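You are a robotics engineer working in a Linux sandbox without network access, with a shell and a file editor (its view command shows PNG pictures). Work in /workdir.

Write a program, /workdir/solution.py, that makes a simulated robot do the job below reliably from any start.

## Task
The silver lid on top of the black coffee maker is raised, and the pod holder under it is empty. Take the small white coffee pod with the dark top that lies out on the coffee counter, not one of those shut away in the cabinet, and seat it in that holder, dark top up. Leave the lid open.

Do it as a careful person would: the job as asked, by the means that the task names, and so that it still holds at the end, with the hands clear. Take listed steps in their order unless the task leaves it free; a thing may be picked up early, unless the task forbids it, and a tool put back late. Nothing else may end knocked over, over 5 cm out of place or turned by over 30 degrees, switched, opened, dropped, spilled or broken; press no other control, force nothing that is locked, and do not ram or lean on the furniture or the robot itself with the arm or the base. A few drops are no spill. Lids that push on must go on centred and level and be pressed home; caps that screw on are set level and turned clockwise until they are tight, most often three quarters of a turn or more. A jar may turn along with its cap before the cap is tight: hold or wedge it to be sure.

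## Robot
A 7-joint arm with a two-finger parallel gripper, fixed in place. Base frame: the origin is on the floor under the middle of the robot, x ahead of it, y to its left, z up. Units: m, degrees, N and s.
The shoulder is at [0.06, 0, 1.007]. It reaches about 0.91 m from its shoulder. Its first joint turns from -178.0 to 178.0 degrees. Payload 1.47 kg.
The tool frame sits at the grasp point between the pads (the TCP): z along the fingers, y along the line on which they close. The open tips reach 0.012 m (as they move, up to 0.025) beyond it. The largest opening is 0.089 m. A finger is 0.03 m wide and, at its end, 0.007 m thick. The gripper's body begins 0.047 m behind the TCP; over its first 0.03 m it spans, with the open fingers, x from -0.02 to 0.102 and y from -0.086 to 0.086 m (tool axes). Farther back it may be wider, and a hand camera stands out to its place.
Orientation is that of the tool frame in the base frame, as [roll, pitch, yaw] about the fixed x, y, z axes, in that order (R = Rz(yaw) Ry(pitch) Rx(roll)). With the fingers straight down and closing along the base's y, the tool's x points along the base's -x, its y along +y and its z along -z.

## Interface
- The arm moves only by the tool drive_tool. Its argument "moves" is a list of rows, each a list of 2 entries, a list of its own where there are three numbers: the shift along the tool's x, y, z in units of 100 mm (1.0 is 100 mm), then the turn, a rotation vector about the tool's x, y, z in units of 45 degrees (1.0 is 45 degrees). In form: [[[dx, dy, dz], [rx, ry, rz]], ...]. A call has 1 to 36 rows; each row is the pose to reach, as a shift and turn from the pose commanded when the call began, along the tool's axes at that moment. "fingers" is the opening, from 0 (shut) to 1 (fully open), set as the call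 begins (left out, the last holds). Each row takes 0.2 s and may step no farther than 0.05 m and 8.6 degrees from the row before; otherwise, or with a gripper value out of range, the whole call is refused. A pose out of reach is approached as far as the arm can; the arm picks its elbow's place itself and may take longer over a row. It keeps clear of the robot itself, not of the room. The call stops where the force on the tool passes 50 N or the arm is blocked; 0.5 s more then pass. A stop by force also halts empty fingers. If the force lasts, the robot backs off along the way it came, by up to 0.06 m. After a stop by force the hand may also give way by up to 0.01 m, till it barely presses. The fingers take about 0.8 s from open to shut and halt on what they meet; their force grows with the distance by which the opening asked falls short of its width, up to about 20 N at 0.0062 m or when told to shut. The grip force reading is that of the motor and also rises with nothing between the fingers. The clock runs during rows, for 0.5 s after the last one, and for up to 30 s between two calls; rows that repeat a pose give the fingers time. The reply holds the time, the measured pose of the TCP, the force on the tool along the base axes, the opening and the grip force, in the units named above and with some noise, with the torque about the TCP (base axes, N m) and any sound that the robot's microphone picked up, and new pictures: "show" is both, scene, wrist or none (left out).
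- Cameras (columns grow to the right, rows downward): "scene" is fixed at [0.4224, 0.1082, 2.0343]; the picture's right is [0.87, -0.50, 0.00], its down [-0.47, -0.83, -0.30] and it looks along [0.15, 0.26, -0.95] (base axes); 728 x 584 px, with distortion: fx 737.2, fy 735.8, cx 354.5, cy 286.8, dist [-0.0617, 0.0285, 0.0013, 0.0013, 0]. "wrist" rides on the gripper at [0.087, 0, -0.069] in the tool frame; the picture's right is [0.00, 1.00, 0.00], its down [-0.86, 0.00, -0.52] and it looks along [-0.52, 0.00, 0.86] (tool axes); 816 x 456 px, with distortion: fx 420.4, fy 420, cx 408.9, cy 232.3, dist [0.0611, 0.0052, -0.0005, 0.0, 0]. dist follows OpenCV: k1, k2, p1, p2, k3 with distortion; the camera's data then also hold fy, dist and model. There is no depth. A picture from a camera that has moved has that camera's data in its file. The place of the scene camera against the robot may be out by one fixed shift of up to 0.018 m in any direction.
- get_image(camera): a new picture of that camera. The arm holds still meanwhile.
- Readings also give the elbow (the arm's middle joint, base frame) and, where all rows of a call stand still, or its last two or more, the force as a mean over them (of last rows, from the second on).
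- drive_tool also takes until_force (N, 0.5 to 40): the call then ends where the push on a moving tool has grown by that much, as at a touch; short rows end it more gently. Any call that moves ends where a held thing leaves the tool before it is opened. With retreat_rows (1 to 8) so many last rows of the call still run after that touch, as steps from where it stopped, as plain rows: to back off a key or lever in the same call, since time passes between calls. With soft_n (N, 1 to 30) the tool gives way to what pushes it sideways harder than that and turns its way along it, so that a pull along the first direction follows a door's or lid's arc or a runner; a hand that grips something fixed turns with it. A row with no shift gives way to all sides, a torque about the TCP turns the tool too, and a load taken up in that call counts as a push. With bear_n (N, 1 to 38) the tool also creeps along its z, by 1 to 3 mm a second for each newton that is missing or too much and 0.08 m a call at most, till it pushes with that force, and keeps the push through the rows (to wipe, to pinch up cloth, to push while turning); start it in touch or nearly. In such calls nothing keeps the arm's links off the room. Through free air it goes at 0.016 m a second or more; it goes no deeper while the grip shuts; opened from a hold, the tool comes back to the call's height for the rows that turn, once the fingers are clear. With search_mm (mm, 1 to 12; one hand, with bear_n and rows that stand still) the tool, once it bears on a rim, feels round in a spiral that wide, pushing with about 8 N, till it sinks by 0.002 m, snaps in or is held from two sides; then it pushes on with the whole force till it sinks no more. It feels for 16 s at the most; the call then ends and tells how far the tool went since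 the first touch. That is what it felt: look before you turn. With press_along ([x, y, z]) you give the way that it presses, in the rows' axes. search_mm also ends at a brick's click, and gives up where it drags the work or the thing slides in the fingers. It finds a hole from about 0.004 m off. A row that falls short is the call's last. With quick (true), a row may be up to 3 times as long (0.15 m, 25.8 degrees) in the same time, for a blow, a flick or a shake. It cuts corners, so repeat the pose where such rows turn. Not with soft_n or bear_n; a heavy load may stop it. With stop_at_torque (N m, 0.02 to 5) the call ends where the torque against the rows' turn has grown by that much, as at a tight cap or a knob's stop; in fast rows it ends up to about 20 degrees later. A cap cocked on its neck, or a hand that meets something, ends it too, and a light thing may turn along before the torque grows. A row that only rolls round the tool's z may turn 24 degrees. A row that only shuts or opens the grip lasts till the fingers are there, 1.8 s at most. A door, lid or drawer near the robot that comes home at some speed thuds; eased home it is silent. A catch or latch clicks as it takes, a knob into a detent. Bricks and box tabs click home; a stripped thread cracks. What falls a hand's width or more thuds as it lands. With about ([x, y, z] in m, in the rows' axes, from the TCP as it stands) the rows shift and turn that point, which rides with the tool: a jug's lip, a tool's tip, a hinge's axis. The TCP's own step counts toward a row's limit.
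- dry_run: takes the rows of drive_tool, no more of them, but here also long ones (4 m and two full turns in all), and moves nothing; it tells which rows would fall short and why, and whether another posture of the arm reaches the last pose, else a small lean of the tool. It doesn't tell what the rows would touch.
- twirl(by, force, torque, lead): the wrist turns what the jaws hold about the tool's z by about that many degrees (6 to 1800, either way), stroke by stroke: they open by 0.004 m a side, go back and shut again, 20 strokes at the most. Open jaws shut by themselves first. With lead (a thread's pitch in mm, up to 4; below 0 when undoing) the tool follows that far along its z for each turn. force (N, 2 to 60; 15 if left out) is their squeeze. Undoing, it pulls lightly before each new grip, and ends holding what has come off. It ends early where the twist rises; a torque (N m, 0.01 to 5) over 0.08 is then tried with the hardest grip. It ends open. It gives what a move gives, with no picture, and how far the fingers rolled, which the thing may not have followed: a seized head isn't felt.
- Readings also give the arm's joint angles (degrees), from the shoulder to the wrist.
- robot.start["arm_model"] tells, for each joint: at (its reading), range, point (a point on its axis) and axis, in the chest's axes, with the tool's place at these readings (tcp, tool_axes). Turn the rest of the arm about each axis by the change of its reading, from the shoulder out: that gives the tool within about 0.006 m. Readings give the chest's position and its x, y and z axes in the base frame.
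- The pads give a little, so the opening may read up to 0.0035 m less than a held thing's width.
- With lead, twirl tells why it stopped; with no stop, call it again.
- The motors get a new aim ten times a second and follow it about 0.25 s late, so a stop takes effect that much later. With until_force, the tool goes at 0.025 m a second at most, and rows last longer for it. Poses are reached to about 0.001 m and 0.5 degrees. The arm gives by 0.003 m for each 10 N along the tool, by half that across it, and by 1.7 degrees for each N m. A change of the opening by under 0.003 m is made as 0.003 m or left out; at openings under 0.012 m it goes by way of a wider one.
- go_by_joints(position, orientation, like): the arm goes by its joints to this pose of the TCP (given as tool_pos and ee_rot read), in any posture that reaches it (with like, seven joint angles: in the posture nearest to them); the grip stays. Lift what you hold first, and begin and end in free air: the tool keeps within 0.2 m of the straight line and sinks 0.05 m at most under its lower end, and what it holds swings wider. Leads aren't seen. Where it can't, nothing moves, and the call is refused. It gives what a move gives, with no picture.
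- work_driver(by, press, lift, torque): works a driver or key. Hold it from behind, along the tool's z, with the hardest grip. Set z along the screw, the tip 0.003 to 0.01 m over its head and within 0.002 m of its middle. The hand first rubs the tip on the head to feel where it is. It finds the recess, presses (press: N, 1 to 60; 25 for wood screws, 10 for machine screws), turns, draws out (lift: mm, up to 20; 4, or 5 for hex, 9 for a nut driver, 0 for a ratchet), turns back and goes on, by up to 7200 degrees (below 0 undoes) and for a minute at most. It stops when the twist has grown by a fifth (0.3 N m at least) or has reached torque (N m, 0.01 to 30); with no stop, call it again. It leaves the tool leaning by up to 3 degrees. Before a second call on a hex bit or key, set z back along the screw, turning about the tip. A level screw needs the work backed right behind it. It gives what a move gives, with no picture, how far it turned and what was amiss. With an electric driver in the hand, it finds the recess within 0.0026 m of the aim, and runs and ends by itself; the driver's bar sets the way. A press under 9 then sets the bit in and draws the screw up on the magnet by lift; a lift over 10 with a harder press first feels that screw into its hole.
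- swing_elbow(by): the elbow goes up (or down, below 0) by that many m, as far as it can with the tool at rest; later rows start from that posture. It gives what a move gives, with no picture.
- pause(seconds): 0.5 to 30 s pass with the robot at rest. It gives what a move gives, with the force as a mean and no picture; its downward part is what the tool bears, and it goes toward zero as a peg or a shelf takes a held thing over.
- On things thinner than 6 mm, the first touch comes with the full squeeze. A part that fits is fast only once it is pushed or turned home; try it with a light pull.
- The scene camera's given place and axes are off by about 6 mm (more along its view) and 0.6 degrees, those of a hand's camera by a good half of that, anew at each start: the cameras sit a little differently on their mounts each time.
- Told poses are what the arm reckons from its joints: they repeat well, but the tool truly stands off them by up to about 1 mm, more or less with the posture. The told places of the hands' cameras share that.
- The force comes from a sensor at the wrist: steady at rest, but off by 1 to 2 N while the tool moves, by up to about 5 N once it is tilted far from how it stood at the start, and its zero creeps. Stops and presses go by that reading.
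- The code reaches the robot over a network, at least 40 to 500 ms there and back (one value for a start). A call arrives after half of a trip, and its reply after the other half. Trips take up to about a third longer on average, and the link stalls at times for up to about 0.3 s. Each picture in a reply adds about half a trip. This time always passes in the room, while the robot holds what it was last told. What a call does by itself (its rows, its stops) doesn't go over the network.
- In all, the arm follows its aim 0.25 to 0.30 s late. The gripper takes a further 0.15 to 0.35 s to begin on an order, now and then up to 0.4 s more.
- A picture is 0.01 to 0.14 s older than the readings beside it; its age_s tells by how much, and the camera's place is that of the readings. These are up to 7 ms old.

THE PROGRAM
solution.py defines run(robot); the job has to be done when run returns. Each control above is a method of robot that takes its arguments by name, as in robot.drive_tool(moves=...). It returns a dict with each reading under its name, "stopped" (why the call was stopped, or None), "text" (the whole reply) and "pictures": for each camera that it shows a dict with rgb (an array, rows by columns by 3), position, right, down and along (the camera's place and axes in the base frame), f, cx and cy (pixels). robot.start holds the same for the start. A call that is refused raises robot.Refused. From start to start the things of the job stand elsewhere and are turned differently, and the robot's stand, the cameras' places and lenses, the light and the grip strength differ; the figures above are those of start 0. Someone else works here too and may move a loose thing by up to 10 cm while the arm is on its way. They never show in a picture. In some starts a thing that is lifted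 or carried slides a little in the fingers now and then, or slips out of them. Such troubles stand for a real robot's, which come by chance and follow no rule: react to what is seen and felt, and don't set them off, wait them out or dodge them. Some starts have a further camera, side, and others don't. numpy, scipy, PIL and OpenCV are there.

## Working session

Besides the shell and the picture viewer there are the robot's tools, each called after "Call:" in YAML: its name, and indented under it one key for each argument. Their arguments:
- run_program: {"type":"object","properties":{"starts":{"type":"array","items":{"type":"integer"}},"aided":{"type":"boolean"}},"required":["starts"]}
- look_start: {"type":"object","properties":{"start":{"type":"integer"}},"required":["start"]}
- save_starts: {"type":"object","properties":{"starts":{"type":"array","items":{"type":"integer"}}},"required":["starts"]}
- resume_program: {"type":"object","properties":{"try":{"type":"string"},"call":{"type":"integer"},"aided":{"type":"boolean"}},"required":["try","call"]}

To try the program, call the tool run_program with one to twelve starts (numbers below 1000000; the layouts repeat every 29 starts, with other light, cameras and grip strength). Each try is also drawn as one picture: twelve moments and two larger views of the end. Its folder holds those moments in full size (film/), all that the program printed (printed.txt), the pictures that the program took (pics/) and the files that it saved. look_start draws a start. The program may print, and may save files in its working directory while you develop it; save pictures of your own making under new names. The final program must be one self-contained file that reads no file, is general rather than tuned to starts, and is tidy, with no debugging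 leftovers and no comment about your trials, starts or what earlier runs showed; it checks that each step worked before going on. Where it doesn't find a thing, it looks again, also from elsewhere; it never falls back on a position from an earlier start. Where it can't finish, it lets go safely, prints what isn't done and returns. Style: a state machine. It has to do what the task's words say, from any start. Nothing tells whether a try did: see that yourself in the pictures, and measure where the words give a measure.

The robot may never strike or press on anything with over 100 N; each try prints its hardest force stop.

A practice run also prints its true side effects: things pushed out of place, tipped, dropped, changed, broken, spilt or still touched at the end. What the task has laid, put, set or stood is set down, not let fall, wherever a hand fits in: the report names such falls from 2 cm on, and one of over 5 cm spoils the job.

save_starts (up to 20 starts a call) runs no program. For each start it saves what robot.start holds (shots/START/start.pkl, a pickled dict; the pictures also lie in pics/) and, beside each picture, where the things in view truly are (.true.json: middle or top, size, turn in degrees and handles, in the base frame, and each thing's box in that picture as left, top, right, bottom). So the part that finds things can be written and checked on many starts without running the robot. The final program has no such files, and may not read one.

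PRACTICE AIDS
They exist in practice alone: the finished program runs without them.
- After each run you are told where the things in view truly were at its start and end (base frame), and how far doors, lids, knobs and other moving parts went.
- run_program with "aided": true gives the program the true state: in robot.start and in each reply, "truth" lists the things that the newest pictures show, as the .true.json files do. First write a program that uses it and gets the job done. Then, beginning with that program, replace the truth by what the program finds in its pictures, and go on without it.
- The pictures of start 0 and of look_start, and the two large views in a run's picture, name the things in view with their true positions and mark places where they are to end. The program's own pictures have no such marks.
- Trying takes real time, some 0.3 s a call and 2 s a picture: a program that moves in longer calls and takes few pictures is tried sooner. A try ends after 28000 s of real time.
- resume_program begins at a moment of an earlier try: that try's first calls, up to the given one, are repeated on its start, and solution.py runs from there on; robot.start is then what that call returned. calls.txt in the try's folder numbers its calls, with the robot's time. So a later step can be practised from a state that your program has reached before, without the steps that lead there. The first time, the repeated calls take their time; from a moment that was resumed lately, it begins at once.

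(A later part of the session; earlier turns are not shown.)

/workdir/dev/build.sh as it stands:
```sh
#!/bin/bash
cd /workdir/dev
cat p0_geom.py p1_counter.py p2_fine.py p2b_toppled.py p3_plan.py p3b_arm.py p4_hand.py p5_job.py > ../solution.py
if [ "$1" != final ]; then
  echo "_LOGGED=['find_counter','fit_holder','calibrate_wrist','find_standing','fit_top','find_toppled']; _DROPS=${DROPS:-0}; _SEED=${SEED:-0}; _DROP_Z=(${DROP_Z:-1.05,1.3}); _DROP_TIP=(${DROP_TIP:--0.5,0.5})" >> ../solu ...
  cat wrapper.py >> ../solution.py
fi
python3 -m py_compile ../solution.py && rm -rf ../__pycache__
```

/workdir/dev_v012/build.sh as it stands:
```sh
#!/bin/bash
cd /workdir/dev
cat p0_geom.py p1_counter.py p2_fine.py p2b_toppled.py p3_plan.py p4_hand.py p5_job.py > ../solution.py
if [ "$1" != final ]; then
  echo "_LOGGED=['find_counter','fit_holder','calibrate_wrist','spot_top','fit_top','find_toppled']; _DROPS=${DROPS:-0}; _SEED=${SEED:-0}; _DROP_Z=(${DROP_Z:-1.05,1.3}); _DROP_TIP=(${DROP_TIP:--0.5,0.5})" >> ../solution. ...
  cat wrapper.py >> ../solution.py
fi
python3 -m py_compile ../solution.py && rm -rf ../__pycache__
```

```bash
cd /workdir/dev && cat p1_counter.py p2_fine.py p2b_toppled.py
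```

```text
# The furniture, in the machine's frame: origin under the holder, x to the right, y to the back.
COUNTER_Z, STOVE_Z, TRAY_Z, DECK_Z = 0.91, 0.915, 0.936, 1.235
COUNTER_LEFT, COUNTER_RIGHT, COUNTER_FRONT, TRAY_FRONT = -0.39, 0.078, -0.402, -0.072
DECK_RIGHT, DECK_FRONT, HOLDER_HALF = 0.069, -0.074, 0.0265

Surface = collections.namedtuple("Surface", "box z")  # box: x range, y range
WORKTOPS = (Surface((COUNTER_LEFT, COUNTER_RIGHT, -0.41, TRAY_FRONT), COUNTER_Z),
            Surface((COUNTER_RIGHT, 0.16, -0.44, 0.05), STOVE_Z),
            Surface((-0.22, DECK_RIGHT, TRAY_FRONT, 0.05), TRAY_Z))
DECK = Surface((-0.06, DECK_RIGHT, DECK_FRONT, 0.05), DECK_Z)

POD_RADIUS, POD_FOOT_RADIUS, POD_HEIGHT, TOP_RADIUS = 0.024, 0.017, 0.033, 0.0215
SIDE_LEAN, SIDE_HEIGHT = np.radians(77), 0.020  # of a pod that lies on its side, and of its middle


def orange(rgb):
    """How much each pixel looks like the counter's laminate, from 0 to 1."""
    r, g, b = np.moveaxis(rgb, -1, 0)
    hue = (g - b) / np.maximum(r - b, 1)
    chroma = (r - b) / np.maximum(r, 1)
    return ramp(hue, 0.54, 0.47) * ramp(chroma, 0.55, 0.75) * ramp(r, 60, 130)


def white(rgb):
    """How much each pixel looks like white enamel or plastic, from 0 to 1."""
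    high, low = rgb.max(-1), rgb.min(-1)
    return ramp(low / np.maximum(high, 1), 0.50, 0.68) * ramp(high, 70, 120)


def black(rgb):
    return ramp(rgb.max(-1), 70, 40)


def placed(poses, points):
    """Machine-frame points in the base frame, for each row (x, y, yaw) of poses."""
    x, y, yaw = poses.T[:, :, None]
    u, v, z = points.T
    cos, sin = np.cos(yaw), np.sin(yaw)
    return np.stack([x + cos * u - sin * v, y + sin * u + cos * v, z + 0 * x], -1)


def search_counter(views):
    """Rough machine frame from the pattern of orange counter, white stove and black drip tray."""
    cell, reach, margin = 0.01, 1.5, 50
    axis = steps(reach, cell)
    inner = axis[margin:-margin]
    points = lattice(axis, axis, [COUNTER_Z])[:, :, 0]
    maps = np.zeros((3,) + points.shape[:2], np.float32)
    for view in views:
        rgb = view.smooth(1.5)
        for layer, colour in zip(maps, (orange, white, black)):
            layer += view.sample(colour(rgb) - 0.3, points) / len(views)
    pattern = (  # colour, weight, x range, y range
        (0, 2.0, -0.21, 0.08, -0.40, -0.08), (0, 0.4, -0.38, -0.20, -0.40, -0.37),
        (0, -0.7, -0.38, 0.10, -0.45, -0.41), (0, -0.7, 0.08, 0.14, -0.40, -0.08),
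        (0, -0.4, -0.22, 0.06, -0.07, -0.03), (1, 0.5, 0.09, 0.15, -0.40, -0.08),
        (2, 0.5, -0.22, 0.06, -0.07, -0.01), (2, 0.3, 0.20, 0.33, -0.32, -0.20))
    best = (-np.inf,)
    for yaw in np.radians(np.arange(0, 360, 4.0)):
        cells = np.float32((Frame(0, 0, yaw).to_base(points)[..., :2] + reach) / cell)
        sums = [cv2.integral(cv2.remap(m, cells[..., 1], cells[..., 0], cv2.INTER_LINEAR)) for m in maps]
        score = np.where(inner > -COUNTER_FRONT, 0.0, -np.inf)  # the robot stands before the counter
        for colour, weight, *box in pattern:
            edges = np.round(np.array(box) / cell).astype(int)
            x0, x1, y0, y1 = (slice(margin + k, margin + k + len(inner)) for k in edges)
            total = sums[colour][x1, y1] - sums[colour][x0, y1] - sums[colour][x1, y0] + sums[colour][x0, y0]
            score = score + weight * total / ((edges[1] - edges[0]) * (edges[3] - edges[2]))
        i, j = np.unravel_index(np.argmax(score), score.shape)
        best = max(best, (score[i, j], yaw, inner[i], inner[j]))
    score, yaw, x, y = best
    return Frame(*Frame(0, 0, yaw).to_base([x, y, 0])[:2], wrap(yaw)), score


def fit_counter(view, guess):
    """Machine frame from the counter's edges at the stove, the front and the drip tray."""
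    edges = (((COUNTER_RIGHT, -0.38), (COUNTER_RIGHT, -0.09), (1, 0), 24),
             ((-0.22, COUNTER_FRONT), (0.06, COUNTER_FRONT), (0, -1), 12),
             ((-0.20, TRAY_FRONT), (0.05, TRAY_FRONT), (0, 1), 12))
    points = np.vstack([np.linspace((*a, COUNTER_Z), (*b, COUNTER_Z), n) for a, b, _, n in edges])
    outward = np.vstack([np.tile((*out, 0), (n, 1)) for _, _, out, n in edges])
    image = cv2.GaussianBlur(orange(view.smooth(1.0)), (0, 0), 1.5)

    def score(poses, round_):
        offset = outward * 0.008 / 1.4 ** round_
        inside = view.sample(image, placed(poses, points - offset))
        outside = view.sample(image, placed(poses, points + offset), outside=1.0)
        return (inside * (1 - outside)).mean(-1)

    pose, quality = climb(score, [*guess.origin[:2], guess.yaw], [0.07, 0.06, 0.2], [0.006, 0.006, 0.02])
    return Frame(*pose), quality


def find_counter(views):
    """The machine's frame as the counter gives it, or None."""
    guess, likeness = search_counter(views)
    frame, quality = max((fit_counter(view, guess) for view in views), key=lambda fit: fit[1])
    return frame if likeness > 1.4 and quality > 0.2 else None


def finger_outline(half_gap):
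    """Points on the outline of the fully open fingers, and the way out of it, in tool axes."""
    edges = (((0.011, 0.0, 0.0113), (-0.011, 0.0, 0.0113), (0, -1, 0), 10),
             ((-0.0140, 0.0, 0.008), (-0.0140, 0.0, -0.010), (0, -1, 0), 8),
             ((0.0150, 0.0072, 0.009), (0.0150, 0.0072, -0.002), (0, 1, 0), 8),
             ((0.0150, 0.003, 0.0108), (0.0150, 0.006, 0.0108), (0, 0, 1), 5))
    points = np.vstack([np.linspace(a, b, n) for a, b, _, n in edges]) + [0, half_gap, 0]
    outward = np.vstack([np.tile(out, (n, 1)) for _, _, out, n in edges])
    return np.vstack([points, points * [1, -1, 1]]), np.vstack([outward, outward * [1, -1, 1]])


def calibrate_wrist(shots):
    """How far the wrist camera sits off its told place, from (picture, reading) pairs with open fingers."""
    prepared = []
    for picture, reading in shots:
        view, (pos, rot) = View(picture), tool_pose(reading)
        points, outward = finger_outline(reading["finger_gap"] / 2)
        images = [np.log(view.smooth(sigma).max(-1) + 12) for sigma in (2.5, 1.2)]
        prepared.append((view, images, points @ rot.T + pos, outward @ rot.T))

    def score(shifts, round_):
        total = 0
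        for view, images, points, outward in prepared:
            image, offset = (images[0], 0.001) if round_ == 0 else (images[1], 0.0005)
            moved = points - (shifts @ view.axes)[:, None]
            step = view.sample(image, moved + offset * outward) - view.sample(image, moved - offset * outward)
            total = total + np.tanh(np.maximum(step, -0.1) / 0.6).mean(-1)
        return total / len(prepared)

    return climb(score, [0, 0, 0], [0.0105, 0.012, 0.014], [0.0015, 0.0015, 0.002], rounds=5)


def fit_holder(view, guess, span):
    """Machine frame from the black square recess and the outline of the deck round it, and how well it fits."""
    run = np.linspace(-0.021, 0.021, 8)
    rim, outward = [], []
    for out in np.array([(1, 0, 0), (-1, 0, 0), (0, 1, 0), (0, -1, 0)]):
        rim.append(HOLDER_HALF * out + np.outer(run, np.cross(UP, out)) + DECK_Z * UP)
        outward.append(np.tile(out, (len(run), 1)))
    rim, outward = np.vstack(rim), np.vstack(outward)
    border = np.vstack([np.linspace((DECK_RIGHT, -0.06, DECK_Z), (DECK_RIGHT, 0.05, DECK_Z), 12),
                        np.linspace((-0.05, DECK_FRONT, DECK_Z), (0.06, DECK_FRONT, DECK_Z), 12)])
    across = np.repeat([(1, 0, 0), (0, -1, 0)], 12, axis=0)
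    images = [np.log(view.smooth(sigma).mean(-1) + 4) for sigma in (3.0, 1.8, 1.2)]

    def score(poses, round_):
        image, offset = images[min(round_, 2)], (0.004, 0.0025, 0.0015)[min(round_, 2)]

        def contrast(points, way):
            beyond = view.sample(image, placed(poses, points + offset * way), np.nan)
            within = view.sample(image, placed(poses, points - offset * way), np.nan)
            return np.tanh(np.nan_to_num(beyond - within) / 0.8)

        return contrast(rim, outward).mean(-1) + 0.3 * np.abs(contrast(border, across)).mean(-1)

    pose, _ = climb(score, [*guess.origin[:2], guess.yaw], [span, span, 0.06], [0.003, 0.003, 0.02], rounds=2)
    pose, quality = climb(lambda poses, k: score(poses, k + 2), pose, [0.004, 0.004, 0.02], [0.001, 0.001, 0.01])
    return Frame(*pose), quality


def ring(radius, count):
    angles = np.linspace(0, 2 * np.pi, count, endpoint=False)
    return radius * np.stack([np.cos(angles), np.sin(angles), 0 * angles], -1)


def spot_top(view, frame, box, height, cell=0.001):
    """The place in a box of the frame that looks most like the pod's dark top in its white rim."""
    pad = 0.03
    u, v = (np.arange(low - pad, high + pad, cell) for low, high in (box[:2], box[2:]))
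    points = frame.to_base(lattice(u, v, [height])[:, :, 0])
    rgb = view.smooth(0.6)
    pale = view.sample(rgb.min(-1), points)
    bright = view.sample(rgb.max(-1), points, outside=255.0)
    radius = np.linalg.norm(lattice(steps(pad, cell), steps(pad, cell)), axis=-1)

    def mean(image, kernel):
        return cv2.filter2D(np.float32(image), -1, np.float32(kernel / kernel.sum()))

    rim = cv2.dilate(ramp(pale, 25, 70), np.ones((3, 3)))
    score = mean(rim, np.abs(radius - 0.023) < 0.0008) * mean(ramp(bright, 110, 70) * ramp(pale, 45, 25), radius < 0.019)
    edge = int(pad / cell)
    score, points = score[edge:-edge, edge:-edge], points[edge:-edge, edge:-edge]
    best = np.unravel_index(np.argmax(score), score.shape)
    return points[best], float(score[best])


def fit_top(view, guess):
    """Centre and axis of the pod's top from the circle where the dark top meets the rim, or None."""
    pale = np.log(view.smooth(0.8).min(-1) + 15)
    spokes = ring(1.0, 48)
    centre, lean = np.array(guess, float), np.zeros(2)

    def circle(centre, lean, radii):
        turn = Rotation.from_rotvec([*lean, 0])
        return centre + turn.apply(spokes)[:, None] * np.asarray(radii)[:, None]

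    for reach in (0.007, 0.003, 0.0015):
        radii = TOP_RADIUS + steps(reach, 0.0001)
        inner, outer = (view.sample(pale, circle(centre, lean, radii + d), np.nan) for d in (-0.0005, 0.0005))
        rise = np.nan_to_num(outer - inner)
        strong = rise.max(1) > 0.2
        first = np.argmax(rise >= np.maximum(0.6 * rise.max(1), 0.2)[:, None], axis=1)
        ahead = np.arange(len(radii)) - first[:, None]
        peak = np.argmax(np.where((ahead >= 0) & (ahead < 12), rise, -1), axis=1)
        if strong.sum() < 20:
            return None
        found = circle(centre, lean, radii)[np.arange(len(spokes)), peak][strong]
        rays = unit(found - view.origin)

        def misfit(p):
            axis = Rotation.from_rotvec([*p[3:], 0]).apply(UP)
            hits = view.origin + rays * (((p[:3] - view.origin) @ axis) / (rays @ axis))[:, None]
            return np.r_[np.linalg.norm(hits - p[:3], axis=1) - TOP_RADIUS, 0.002 * p[3:]] * 1000

        fit = optimize.least_squares(misfit, [*centre, *lean], loss="cauchy", f_scale=0.3, x_scale=[1, 1, 3, 50, 50])
        centre, lean = fit.x[:3], fit.x[3:]
    if np.sum(np.abs(fit.fun[:-2]) < 0.6) < 20:
        return None
    return centre, Rotation.from_rotvec([*lean, 0]).apply(UP)


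def at_height(view, point, height):
    """The point moved along the line of sight to a known height."""
    ray = point - view.origin
    return view.origin + ray * (height - view.origin[2]) / ray[2]


class Pod:
    """Where the pod is: its middle, the direction in which its dark top faces, and the height it rests on."""

    def __init__(self, centre, axis, ground):
        self.centre, self.axis, self.ground = centre, axis, ground
        self.top = centre + axis * POD_HEIGHT / 2
        self.lean = np.arccos(np.clip(axis[2], -1, 1))
        self.heading = np.arctan2(axis[1], axis[0])
        self.upright, self.on_side = self.lean < np.radians(20), abs(self.lean - np.pi / 2) < np.radians(45)

    def edges(self):
        """Points round its rim and its foot."""
        turn = Rotation.from_rotvec(self.lean * level(self.heading + np.pi / 2))
        return self.top + turn.apply(np.vstack([ring(POD_RADIUS, 24), ring(POD_FOOT_RADIUS, 24) - POD_HEIGHT * UP]))


class Matcher:
    """Compares a view with the look of pods that lie on their side or stand on their head."""

    def __init__(self, view):
        rgb = view.smooth(1.0)
        high, low = rgb.max(-1), rgb.min(-1)
        self.view, self.tints = view, np.log(rgb + 25)
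        self.pale = ramp(low / np.maximum(high, 1), 0.21, 0.38) * ramp(high, 45, 80)
        self.dark = (1 - self.pale) * (0.8 + 0.2 * ramp(high, 150, 100))

    def outline(self, centres, axes, offset):
        """How much of each pod's outline lies on an edge in the picture."""
        sight = unit(centres - self.view.origin)
        across = unit(np.cross(sight, self.view.axes[1]))
        spokes = ring(1.0, 16)
        ways = spokes[:, :1] * across + spokes[:, 1:2] * np.cross(sight, across)
        radial = unit(ways - 0.9999 * np.sum(ways * axes, -1, keepdims=True) * axes)
        rim, foot = POD_RADIUS * radial + POD_HEIGHT / 2 * axes, POD_FOOT_RADIUS * radial - POD_HEIGHT / 2 * axes
        corners = np.where(np.sum((rim - foot) * ways, -1, keepdims=True) > 0, rim, foot)
        sides, outward = np.roll(corners, -1, 1) - corners, unit(ways + np.roll(ways, -1, 1))
        lengths = np.linalg.norm(np.cross(sides, sight), axis=-1)
        edge = 0
        for share in (0.25, 0.75):
            points = centres + corners + share * sides
            inner, outer = (self.view.pick(self.tints, points + d * outward) for d in (-offset, offset))
            edge = edge + np.tanh(np.nan_to_num(np.abs(inner - outer).max(-1)) / 0.35) / 2
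        return np.sum(edge * lengths, -1) / lengths.sum(-1)

    def colours(self, centres, axes):
        """How much of what shows of each pod has the right colour: the top dark, the rest white."""
        sight, spokes, half = unit(centres - self.view.origin), ring(1.0, 8), POD_HEIGHT / 2 * axes
        first = unit(np.cross(axes, [0.6, 0.8, 0.001]))
        radial = spokes[:, :1] * first + spokes[:, 1:2] * np.cross(axes, first)
        patches = ((self.dark, half + 0.013 * radial, axes, 1.5), (self.pale, 0.010 * radial - half, -axes, 0.9),
                   (self.pale, 0.020 * radial, radial - 0.2 * axes, 4.0))  # colour, points, normals, area
        match = seen = 0
        for image, points, normals, area in patches:
            weights = area * np.maximum(-np.sum(normals * sight, -1) - 0.2, 0) * np.ones(len(spokes))
            match = match + np.sum(weights * np.nan_to_num(self.view.pick(image, centres + points)), -1)
            seen = seen + weights.sum(-1)
        return match / seen

    def likeness(self, rows, ground, on_side, round_=0):
        centres, axes = (value[:, None] for value in toppled(rows, ground, on_side))
        offset = (0.004, 0.003, 0.002, 0.0015)[min(round_, 3)]
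        return self.outline(centres, axes, offset) * self.colours(centres, axes) ** 2

    def fit(self, row, ground, on_side, span=0.005):
        """The likeliest pod near a row (x, y, heading), and its likeness."""
        row, likeness = climb(lambda rows, round_: self.likeness(rows, ground, on_side, round_), row,
                              [span, span, 0.5 * on_side], [0.0025, 0.0025, 0.25], rounds=5)
        return Pod(*(value[0] for value in toppled(row[None], ground, on_side)), ground), likeness


def toppled(rows, ground, on_side):
    """Centres and axes of toppled pods from rows (x, y, heading)."""
    x, y, heading = rows.T
    lean, height = (SIDE_LEAN, SIDE_HEIGHT) if on_side else (np.pi, POD_HEIGHT / 2)
    axes = np.c_[np.sin(lean) * np.cos(heading), np.sin(lean) * np.sin(heading), np.full_like(x, np.cos(lean))]
    return np.c_[x, y, np.full_like(x, ground + height)], axes


def find_standing(view, frame, surface):
    """The pod that stands dark top up on a surface, or None, and how sure that is."""
    rim_z = surface.z + POD_HEIGHT
    spot, score = spot_top(view, frame, surface.box, rim_z)
    top = fit_top(view, spot) if score > 0.1 else None
    if not top or top[1][2] < np.cos(np.radians(15)) or abs(top[0][2] - rim_z) > 0.06 * (view.origin[2] - rim_z) + 0.004:
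        return None, 0.0
    return Pod(at_height(view, top[0], rim_z) - POD_HEIGHT / 2 * UP, UP, surface.z), score


def find_toppled(view, frame, surface):
    """The likeliest pod on its side or on its head on a surface, and its likeness."""
    matcher, box = Matcher(view), surface.box
    grid = lattice(np.arange(box[0], box[1], 0.005), np.arange(box[2], box[3], 0.005), [surface.z + SIDE_HEIGHT])
    places = frame.to_base(grid.reshape(-1, 3))
    places = places[view.shows(places) & (view.sample(ndimage.maximum_filter(matcher.pale, 15), places) > 0.5)]
    fits = [(None, 0.0)]
    for on_side, headings in ((True, np.radians(np.arange(0, 360, 30))), (False, [0.0])) if len(places) else ():
        rows = np.vstack([places * [1, 1, 0] + [0, 0, heading] for heading in headings])
        best = np.argsort(-matcher.likeness(rows, surface.z, on_side))[:10]
        fits += [matcher.fit(row, surface.z, on_side) for row in rows[best]]
    return max(fits, key=lambda fit: fit[1])
```

```bash
cd /workdir/dev && cat p3_plan.py p3b_arm.py wrapper.py summ.py
```

```text
# The hand, in tool axes.
FULL_GAP, APPROACH_GAP, RELEASE_GAP = 0.089, 0.070, 0.057
CAMERA = np.array([0.087, 0.0, -0.069])
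FINGER_CORNERS = np.array([(-0.0165, 0.0, 0.0225), (0.0165, 0.0, 0.0225)])  # of the tips, when on the pod
GRIP_DEPTH = 0.0155  # the pod is held this far above the lower of these corners
LOW, HIGH = 0.045, 0.16  # heights of the stops on the way down to the counter

FIXTURES = np.array([  # x range, y range, z range
    (COUNTER_LEFT, COUNTER_RIGHT, COUNTER_FRONT, 0.3, 0, COUNTER_Z),
    (COUNTER_RIGHT, 0.9, -0.47, 0.3, 0, STOVE_Z),
    (0.155, 0.9, -0.37, 0.3, 0, 0.952),  # the stove's grates
    (0.38, 0.9, -0.37, 0.3, 0, 1.10),  # what stands on the stove
    (-0.39, 0.9, 0.058, 0.3, 0, 1.45),  # the stove's panel, the machine's back and its lid
    (-0.225, DECK_RIGHT, TRAY_FRONT, 0.3, 0, TRAY_Z),
    (-0.07, DECK_RIGHT, DECK_FRONT, 0.3, 1.15, DECK_Z),
    (-0.23, -0.068, -0.078, 0.3, 1.135, 1.27),  # the machine's filter side
    (-0.19, -0.11, -0.108, 0.0, 1.13, 1.21),  # the filter drawer's handle
    (-0.082, -0.071, -0.027, 0.3, 0, 1.15),  # the wall beside the carafe
    (-0.215, -0.093, -0.05, 0.3, 0, 1.135),  # the carafe
    (-0.155, -0.12, -0.10, 0.0, 0, 1.10),  # its handle
    (-0.39, -0.225, -0.05, 0.3, 0, 1.17),  # packets beside the machine
    (-1.2, COUNTER_LEFT, -0.52, 0.3, 0, 2.0)])  # fridge


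def off_fixtures(points):
    """How far machine-frame points lie outside each fixture, along each axis."""
    points = points[..., None, :]
    return np.maximum(np.maximum(FIXTURES[:, ::2] - points, points - FIXTURES[:, 1::2]), 0)


def hand_rotation(heading, tilt):
    """Tool axes with the fingers pointing along heading, tilt below level, the camera on top."""
    ahead = level(heading)
    z = ahead * np.cos(tilt) - UP * np.sin(tilt)
    x = ahead * np.sin(tilt) + UP * np.cos(tilt)
    return np.stack([x, np.cross(z, x), z], 1)


def tip_drop(rot):
    """How far the fingertips reach below the TCP."""
    return -(FINGER_CORNERS @ rot[2]).min()


def grip_point(tilt):
    """Where in the tool the pod is to be held: equally far from the two lower edges of the pad."""
    corner = FINGER_CORNERS[int(tilt > np.pi / 2)]
    return corner - np.sign(corner) * GRIP_DEPTH / (abs(np.cos(tilt)) + np.sin(tilt))


def hand_balls():
    """Balls (x, y, z, radius) that cover the half-open hand and the wrist, however it is turned."""
    y = APPROACH_GAP / 2
    side = np.array([(0.008, y + 0.003, 0.011, 0.009), (-0.008, y + 0.003, 0.011, 0.009),
                     (0.008, y + 0.004, -0.006, 0.010), (-0.008, y + 0.004, -0.006, 0.010),
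                     (0.007, y + 0.012, -0.025, 0.012), (-0.007, y + 0.012, -0.025, 0.012),
                     (0, y + 0.022, -0.043, 0.016), (0, 0.070, -0.066, 0.015),
                     (0, 0.030, -0.075, 0.028), (0, 0.022, -0.115, 0.037)])
    middle = np.array([(-0.038, 0, -0.103, 0.027), (*CAMERA, 0.025),
                       (0, 0, -0.155, 0.045), (0, 0, -0.20, 0.047), (0, 0, -0.245, 0.047)])
    wrist = np.c_[ring(0.076, 10) + [0, 0, -0.247], np.full(10, 0.048)]
    return np.vstack([side, side * [1, -1, 1, 1], middle, wrist])


class Clutter:
    """Room round the counter: the fixtures, and all but the pod that hides the laminate, taken as tall."""

    CELL, TALL = 0.003, COUNTER_Z + 0.13

    def __init__(self, views, frame, pod):
        self.frame, self.balls = frame, hand_balls()
        self.corner = np.array([COUNTER_LEFT, COUNTER_FRONT + 0.012])
        u = np.arange(self.corner[0], COUNTER_RIGHT - 0.01, self.CELL)
        v = np.arange(self.corner[1], TRAY_FRONT - 0.015, self.CELL)
        cells = frame.to_base(lattice(u, v, [COUNTER_Z])[:, :, 0])
        taken = np.ones(cells.shape[:2], bool)
        for view in views:
            r, g, b = np.moveaxis(view.smooth(1.0), -1, 0)
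            bare = np.uint8((g - b < 0.52 * (r - b)) & (r - b > 0.76 * r) & (r > 35))
            if view.shows(pod.centre):
                outline = cv2.convexHull(np.int32(view.project(pod.edges())))
                cv2.fillConvexPoly(bare, outline, 1)
                cv2.polylines(bare, [outline], True, 1, 9)
            taken &= view.sample(np.float32(bare), cells) < 0.5
        taken = ndimage.binary_opening(ndimage.binary_closing(np.pad(taken, 2), iterations=2), np.ones((3, 3)))
        self.distance = ndimage.distance_transform_edt(~np.pad(taken, 58)) * self.CELL
        self.corner -= 60 * self.CELL

    def free_round(self, points):
        """Level distance from machine-frame points to the nearest loose thing."""
        cells = ((points[:, :2] - self.corner) / self.CELL).T
        return ndimage.map_coordinates(self.distance, cells, order=1, mode="nearest")

    def clearance(self, poses):
        """The least room round the hand at these poses; a top under it counts only where it is very near."""
        points = self.frame.from_base(np.vstack([self.balls[:, :3] @ rot.T + pos for pos, rot in poses]))
        radii = np.tile(self.balls[:, 3], len(poses))
        apart = off_fixtures(points)
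        over = np.linalg.norm(apart[..., :2], axis=-1) < 0.5 * (points[:, 2:] - FIXTURES[:, 5])
        fixed = (np.linalg.norm(apart, axis=-1) - radii[:, None]) * np.where(over, 3, 1)
        loose = np.hypot(self.free_round(points), np.maximum(points[:, 2] - self.TALL, 0)) - radii
        return min(fixed.min(), loose.min())

    def clear_ways(self, start, *ways):
        """Those of the ways from a pose that have room; the last one counts as clear."""
        return [way for way in ways[:-1] if self.clearance(line(start, way)) > 0.012] + [ways[-1]]


class Stance:
    """The hand at work; it gets there at a slant that keeps the place in view, or flat to pass under things."""

    def __init__(self, pos, heading, tilt, flat=False):
        self.pos, self.heading, self.tilt, self.flat = pos, heading, tilt, flat
        self.rot, self.steep = hand_rotation(heading, tilt), tilt > np.radians(80)

    def pose(self, height=0.0):
        slant = 0.45 * np.cos(min(1.5 * self.tilt, np.pi / 2))
        rise, back = (0.6 * height, 1.3 * height) if self.flat else (height, slant * height)
        return self.pos + rise * UP - back * level(self.heading), self.rot

    def way(self):
        return [self.pose(height) for height in (HIGH, 0.09, LOW, 0.0)]

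    def entry(self, shoulder):
        """The way in; a hand that is to face far round gets there by the outward heading, as its wrist must."""
        outward = bearing(shoulder, self.pos)
        swing, top = wrap(self.heading - outward), self.pose(HIGH)
        return [(top[0], hand_rotation(outward + swing / 3, self.tilt))] * int(self.steep and abs(swing) > 1) + [top]

    def exit(self, shoulder):
        return self.entry(shoulder)[::-1]

    def like(self, other):
        turn = np.linalg.norm(turn_between(self.rot, other.rot))
        return np.linalg.norm(self.pos - other.pos) < 0.015 and turn < np.radians(14)

    def merit(self, clutter, shoulder):
        """Room for the hand and ease for the arm, which has more scope on the stove's side; None if blocked."""
        room = clutter.clearance(self.way())
        swing = wrap(self.heading - bearing(shoulder, self.pos))
        cramped = max(0.30 - np.linalg.norm((self.pos - 0.25 * self.rot[:, 2] - shoulder)[:2]), 0)
        awkward = 0.004 * swing ** 2 + 0.03 * max(-swing, 0) * np.cos(self.tilt) + 0.08 * cramped
        return min(room, 0.03) - awkward if room > 0.006 else None


class Grasp(Stance):
    """A stance with the pod between the fingers; square if they close across its axis."""

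    def __init__(self, pod, heading, tilt, flat=False):
        self.pod = pod
        self.square = not pod.on_side or abs(np.sin(heading - pod.heading)) < 0.14
        if not self.square:
            point, self.gap = pod.centre, 0.026
        elif pod.upright or pod.on_side:
            point, self.gap = pod.top, 0.043
        else:
            point, self.gap = pod.centre + 0.004 * UP, 0.038
        super().__init__(point - hand_rotation(heading, tilt) @ grip_point(tilt), heading, tilt, flat)

    def on(self, pod):
        """The same grasp on the pod as it is seen now."""
        return Grasp(pod, self.heading + pod.on_side * wrap(pod.heading - self.pod.heading), self.tilt, self.flat)

    def set_down(self, spot, heading, tilt):
        """The stance that has the held pod rest on a spot, and the pod as it then is."""
        rot = hand_rotation(heading, tilt)
        turn = rot @ self.rot.T
        pod = Pod(turn @ (self.pod.centre - self.pos), turn @ self.pod.axis, COUNTER_Z)
        height = max(-pod.edges()[:, 2].min(), tip_drop(rot) + 0.003)
        return Stance(spot - pod.centre * [1, 1, 0] + height * UP, heading, tilt), pod


def ranked(options):
    """The second entries of (merit, option) pairs, the best first."""
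    return [option for _, option in sorted(options, key=lambda entry: -entry[0])]


def rated_grasps(pod, tilts, clutter, shoulder):
    """(merit, grasp) for the grasps that have room."""
    outward = bearing(shoulder, pod.centre)
    sheltered = bool(clutter.frame.from_base(pod.centre)[1] > TRAY_FRONT - 0.01)
    swings = list(np.radians(np.arange(-60, 121, 7.5)))
    if pod.on_side:
        swings += list(wrap(pod.heading - outward + np.array([0, np.pi])))
    rated = []
    for tilt, swing, flat in itertools.product(tilts, swings, {False, sheltered}):
        grasp = Grasp(pod, outward + swing, tilt, flat)
        if abs(swing) < 2.9 if grasp.steep else -1.1 < swing < 2.1:
            rated.append((grasp.merit(clutter, shoulder), grasp))
    return [(merit, grasp) for merit, grasp in rated if merit is not None]


def open_places(tilt, clutter, shoulder):
    """(worth, spot, heading) of places in the middle of the counter where the hand can set the pod down."""
    spots = clutter.frame.to_base(lattice([-0.09, -0.05, -0.01], [-0.29, -0.25], [COUNTER_Z]).reshape(-1, 3))
    places = []
    for swing in np.radians([-90, -25, 0, 25, 50, 90]):
        rated = []
        for spot in spots:
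            stance = Grasp(Pod(spot + 0.008 * UP, UP, COUNTER_Z), bearing(shoulder, spot) + swing, tilt)
            merit = stance.merit(clutter, shoulder)
            if merit is not None and (stance.steep or swing > -1):
                around = clutter.free_round(clutter.frame.from_base([spot]))[0]
                rated.append((merit + 0.1 * min(around, 0.13), spot, stance.heading))
        places += sorted(rated, key=lambda place: -place[0])[:1]
    return places


def rank_regrasps(pod, clutter, shoulder):
    """Pairs of a grasp and a set-down that stand the pod up, turn it onto its side, or bring it into the open."""
    tilts = np.radians([18, 26, 38, 55, 72, 88, 97])
    places = {tilt: open_places(tilt, clutter, shoulder) for tilt in tilts}
    options = []
    for (merit, grasp), tilt in itertools.product(rated_grasps(pod, tilts, clutter, shoulder), tilts):
        for worth, spot, heading in places[tilt] if grasp.square or tilt == grasp.tilt else []:
            stance, left = grasp.set_down(spot, heading, tilt)
            askew = abs(wrap(left.heading - bearing(shoulder, spot))) * left.on_side
            if tilt == grasp.tilt:
                gain = 0.02 * grasp.square - 0.015 * askew
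            elif left.lean < np.radians(28):
                gain = 0.2 - 0.05 * left.lean
            elif pod.lean > np.radians(135) and left.lean < np.radians(112):
                gain = 0.3 - 0.1 * left.lean - 0.005 * askew
            else:
                continue
            options.append((gain + merit + worth, (grasp, stance)))
    return ranked(options)


MAST, MAST_RADIUS = np.array([-0.11, 0.17]), 0.03  # on the robot's stand
LINK_RADIUS, FOREARM = 0.06, 0.3425


class Arm:
    """Foresees the arm's postures: it follows the tool with the least turn of its joints."""

    def __init__(self, start):
        model, chest = start["arm_model"], np.array(start["chest position"])
        self.at, self.range = np.radians(model["at"]), np.radians(model["range"])
        self.points, self.axes = chest + model["point"], unit(np.array(model["axis"]))
        self.tool = chest + model["tcp"], np.array(model["tool_axes"]).T
        self.shoulder, self.frame = self.points[0], None

    def chain(self, joints):
        """The joints' points and axes, and the tool's pose."""
        rot, shift, points, axes = np.eye(3), np.zeros(3), [], []
        turns = Rotation.from_rotvec(self.axes * (joints - self.at)[:, None]).as_matrix()
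        for point, axis, turn in zip(self.points, self.axes, turns):
            points.append(rot @ point + shift)
            axes.append(rot @ axis)
            rot, shift = rot @ turn, shift + rot @ (point - turn @ point)
        return np.array(points), np.array(axes), rot @ self.tool[0] + shift, rot @ self.tool[1]

    def jacobian(self, joints):
        points, axes, pos, rot = self.chain(joints)
        return np.vstack([np.cross(axes, pos - points).T, axes.T]), pos, rot

    def follow(self, joints, poses):
        """The postures at poses that lie near one another."""
        postures = []
        for aim_pos, aim_rot in poses:
            for _ in range(2):
                jacobian, pos, rot = self.jacobian(joints)
                error = np.r_[aim_pos - pos, rot @ turn_between(rot, aim_rot)]
                joints = joints + jacobian.T @ np.linalg.solve(jacobian @ jacobian.T + 1e-4 * np.eye(6), error)
            postures.append(joints)
        return postures

    def swings(self, joints, count=14, step=0.25):
        """Runs of postures that take the elbow ever farther round, either way, with the tool at rest."""
        jacobian, *pose = self.jacobian(joints)
        free = np.linalg.svd(jacobian)[2][-1]
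        for way in (step * free, -step * free):
            swing = [joints]
            for _ in range(count):
                swing = swing + self.follow(swing[-1] + way, [pose])
                way = step * unit(swing[-1] - swing[-2])
                yield swing[1:]

    def links(self, joints):
        """Points along the upper arm and the forearm."""
        points, axes, _, _ = self.chain(joints)
        return np.vstack([np.linspace(points[1], points[2], 5)[2:], points[3],
                          points[4] - np.outer(np.linspace(FOREARM - 0.04, 0.1, 5), axes[4])])

    def room(self, postures):
        """How far the links keep off the mast and the furniture."""
        points = np.vstack([self.links(joints) for joints in postures])
        to_mast = np.linalg.norm(points[:, :2] - MAST, axis=1) - MAST_RADIUS
        to_fixtures = np.linalg.norm(off_fixtures(self.frame.from_base(points)), axis=-1)
        return min(to_mast.min(), to_fixtures.min()) - LINK_RADIUS

    def plan(self, joints, poses):
        """The swing of the elbow, maybe an empty one, after which a way is easiest; None if the arm can't go it."""
        options, least_room = [], min(0.01, self.room([joints]) - 0.003)
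        for swing in [[], *self.swings(joints)]:
            onward = np.array(self.follow([joints, *swing][-1], poses))
            postures = np.array([joints, *swing, *onward])
            room = self.room(postures)
            to_stops = min((postures[1:] - self.range[:, 0]).min(), (self.range[:, 1] - postures[1:]).min())
            lag = max(np.linalg.norm(self.chain(posture)[2] - pos) for posture, (pos, _) in zip(onward, poses))
            if room > least_room and to_stops > 0 and lag < 0.005:
                travel = np.linalg.norm(np.diff(postures, axis=0), axis=1).sum() + 2 * bool(swing)
                twist, bend = np.mean(onward[:, 2] ** 2), onward[:, 5].min()  # a wrist bent backwards has little scope
                ease = 0.1 * (min(to_stops, 0.3) + min(bend, 0.15)) - 0.002 * travel - 0.015 * twist
                options.append((min(room, 0.05) + ease, swing))
        return ranked(options)[0] if options else None


# ---- practice-only logging ----
import pickle, time
def L(*a): print(*a, file=open('log.txt', 'a'))
def _r(v, n=4):
    if isinstance(v, Frame): return ('F', np.round(v.origin[:2], 4).tolist(), round(np.degrees(v.yaw), 1))
    if isinstance(v, Pod): return ('Pod', _r(v.centre), round(np.degrees(v.lean)), round(np.degrees(v.heading)))
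    if isinstance(v, (tuple, list)): return tuple(_r(x) for x in v)
    if isinstance(v, np.ndarray): return np.round(v, n).tolist()
    if isinstance(v, float): return round(float(v), n)
    return v
def _wrap(name):
    f = globals()[name]
    def g(*a, **k):
        t = time.process_time(); r = f(*a, **k); L('     ', name, _r(r), '%.1fs' % (time.process_time() - t)); return r
    globals()[name] = g
for _n in _LOGGED: _wrap(_n)
def extra(r):
    known = ('time_s', 'tool_pos', 'ee_rot', 'contact_force', 'ft_torque', 'finger_gap', 'grasp_force', 'joint angles', 'elbow', 'chest', 'joints allow', 'stopped', 'mean')
    return ['##' + l for l in r['text'].split('\n') if l and not l.startswith(known)]
class _Proxy:
    def __init__(s, robot): s.r = robot; s.start = robot.start; s.Refused = robot.Refused; s.n = 0; s.calls = 0; s.last = robot.start; s.state = ''; s.leant = []
    def __getattr__(s, name):
        def call(**k):
            r = getattr(s.r, name)(**k); s.calls += 1
            if name == 'get_image':
                q = dict(r); q['reading'] = {a: b for a, b in s.last.items() if a != 'pictures'}
                pickle.dump(q, open('snap_%02d_%s_%s.pkl' % (s.n, k['camera'], s.state), 'wb'))
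                L('  ', s.calls, 'snap', s.n, k['camera'], [(t['centre'], t['tilt']) for t in r.get('truth', []) if t['name'] == 'coffee pod']); s.n += 1
            elif name == 'dry_run': L('  ', s.calls, 'dry', r['text'][:110].replace('\n', ' '))
            else:
                s.last = r
                L('  ', s.calls, 't', r['time_s'], r['tool_pos'], r['ee_rot'], 'F', r['contact_force'], 'gap', r['finger_gap'], r['grasp_force'],
                  'q', [round(x) for x in r['joint angles']], 'elb', np.round(r['elbow'], 2).tolist(), r['stopped'] or '',
                  *[f'{a}={b}' for a, b in r.items() if 'sound' in a or 'heard' in a], *extra(r))
                if 'leant' in r['text']: s.leant.append((s.calls, s.state, [l for l in r['text'].split('\n') if 'leant' in l]))
            return r
        return call
def run(robot):
    global MAX_VISITS
    if _DROPS: MAX_VISITS = 16
    proxy = _Proxy(robot); job = Job(proxy); seq = []
    def logged(name):
        f = getattr(job, name)
        def g():
            proxy.state = name; L(name.upper()); before = job.trouble; job.trouble = '.'
            if name == 'give_up': job.trouble = before
            r = f(); seq.append(name + ('' if job.trouble == '.' else '[%s]' % job.trouble))
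            if name == 'find_pod' and r is State.APPROACH: job.trouble = '.'; seq[-1] = name
            if job.trouble != '.': L('   trouble:', job.trouble)
            else: job.trouble = before
            if name == 'find_pod' and r is State.APPROACH:
                deg = lambda a: round(np.degrees(wrap(a))); g_, t_, F = job.grasp, job.target, job.frame
                L('   grasp', _r(F.from_base(g_.pod.centre)[:2] * 1000, 0), 'lean', round(np.degrees(g_.pod.lean)), deg(g_.pod.heading - F.inward) if g_.pod.on_side else '', 'by', deg(g_.heading - F.inward), deg(g_.tilt), 'sq' if g_.square else 'ASKEW',
                  *(('->', _r(F.from_base(t_.pos)[:2] * 1000, 0), deg(t_.heading - F.inward), deg(t_.tilt)) if t_ else ()))
            if name in ('carry', 'insert'): L('   held', _r(job.held), _r(job.frame))
            return r
        setattr(job, name, g)
    if _DROPS:
        rng = np.random.default_rng(int(abs(robot.start['tool_pos'][1]) * 1e5) + _SEED); left = [_DROPS]; carry = job.carry
        def dropping():
            if not left[0]: return carry()
            left[0] -= 1; hand, grasp = job.hand, job.grasp
            poses = hand.line(job.way_on)
            z = rng.uniform(*_DROP_Z); hand.move(*[p for p in poses if p[0][2] < z])
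            if job.holding():
                hand.move((hand.pos, hand.rot @ Rotation.from_rotvec([0, -rng.uniform(*_DROP_TIP), rng.uniform(-1, 1) * _DROP_TIP[1] * 0.7]).as_matrix()))
                L('   DROP at', _r(job.frame.from_base(hand.pos) * 1000, 0)); hand.set_gap(0.052)
            return State.BACK_OFF
        job.carry = dropping
    for st in State:
        if st is not State.DONE: logged(st.name.lower())
    job.run()
    L('SEQ', seq)
    print(dict(collections.Counter(s[:40] for s in seq if '[' in s)), seq.count('set_down'), proxy.leant)
import sys,glob,re,os
for d in sorted(glob.glob(f'/workdir/runs/{sys.argv[1]}_start*'),key=lambda p:int(p.split('start')[-1])):
    if not os.path.exists(d+'/log.txt'): continue
    print('==',d.split('/')[-1])
    for l in open(d+'/log.txt'):
        l=l.strip()
        if l.startswith(('grasp','trouble','DROP')): print('  ',l.replace('.0,',',').replace('.0]',']')[:120])
        elif 'stopped' in l: print('     !',l.split(' [')[0],l[l.find('stopped'):][:60])
```

```bash
cd /workdir/dev && DROPS=1 SEED=5 DROP_Z=1.01,1.05 DROP_TIP=0.0,1.0 ./build.sh && echo ok
```

```text
ok
```

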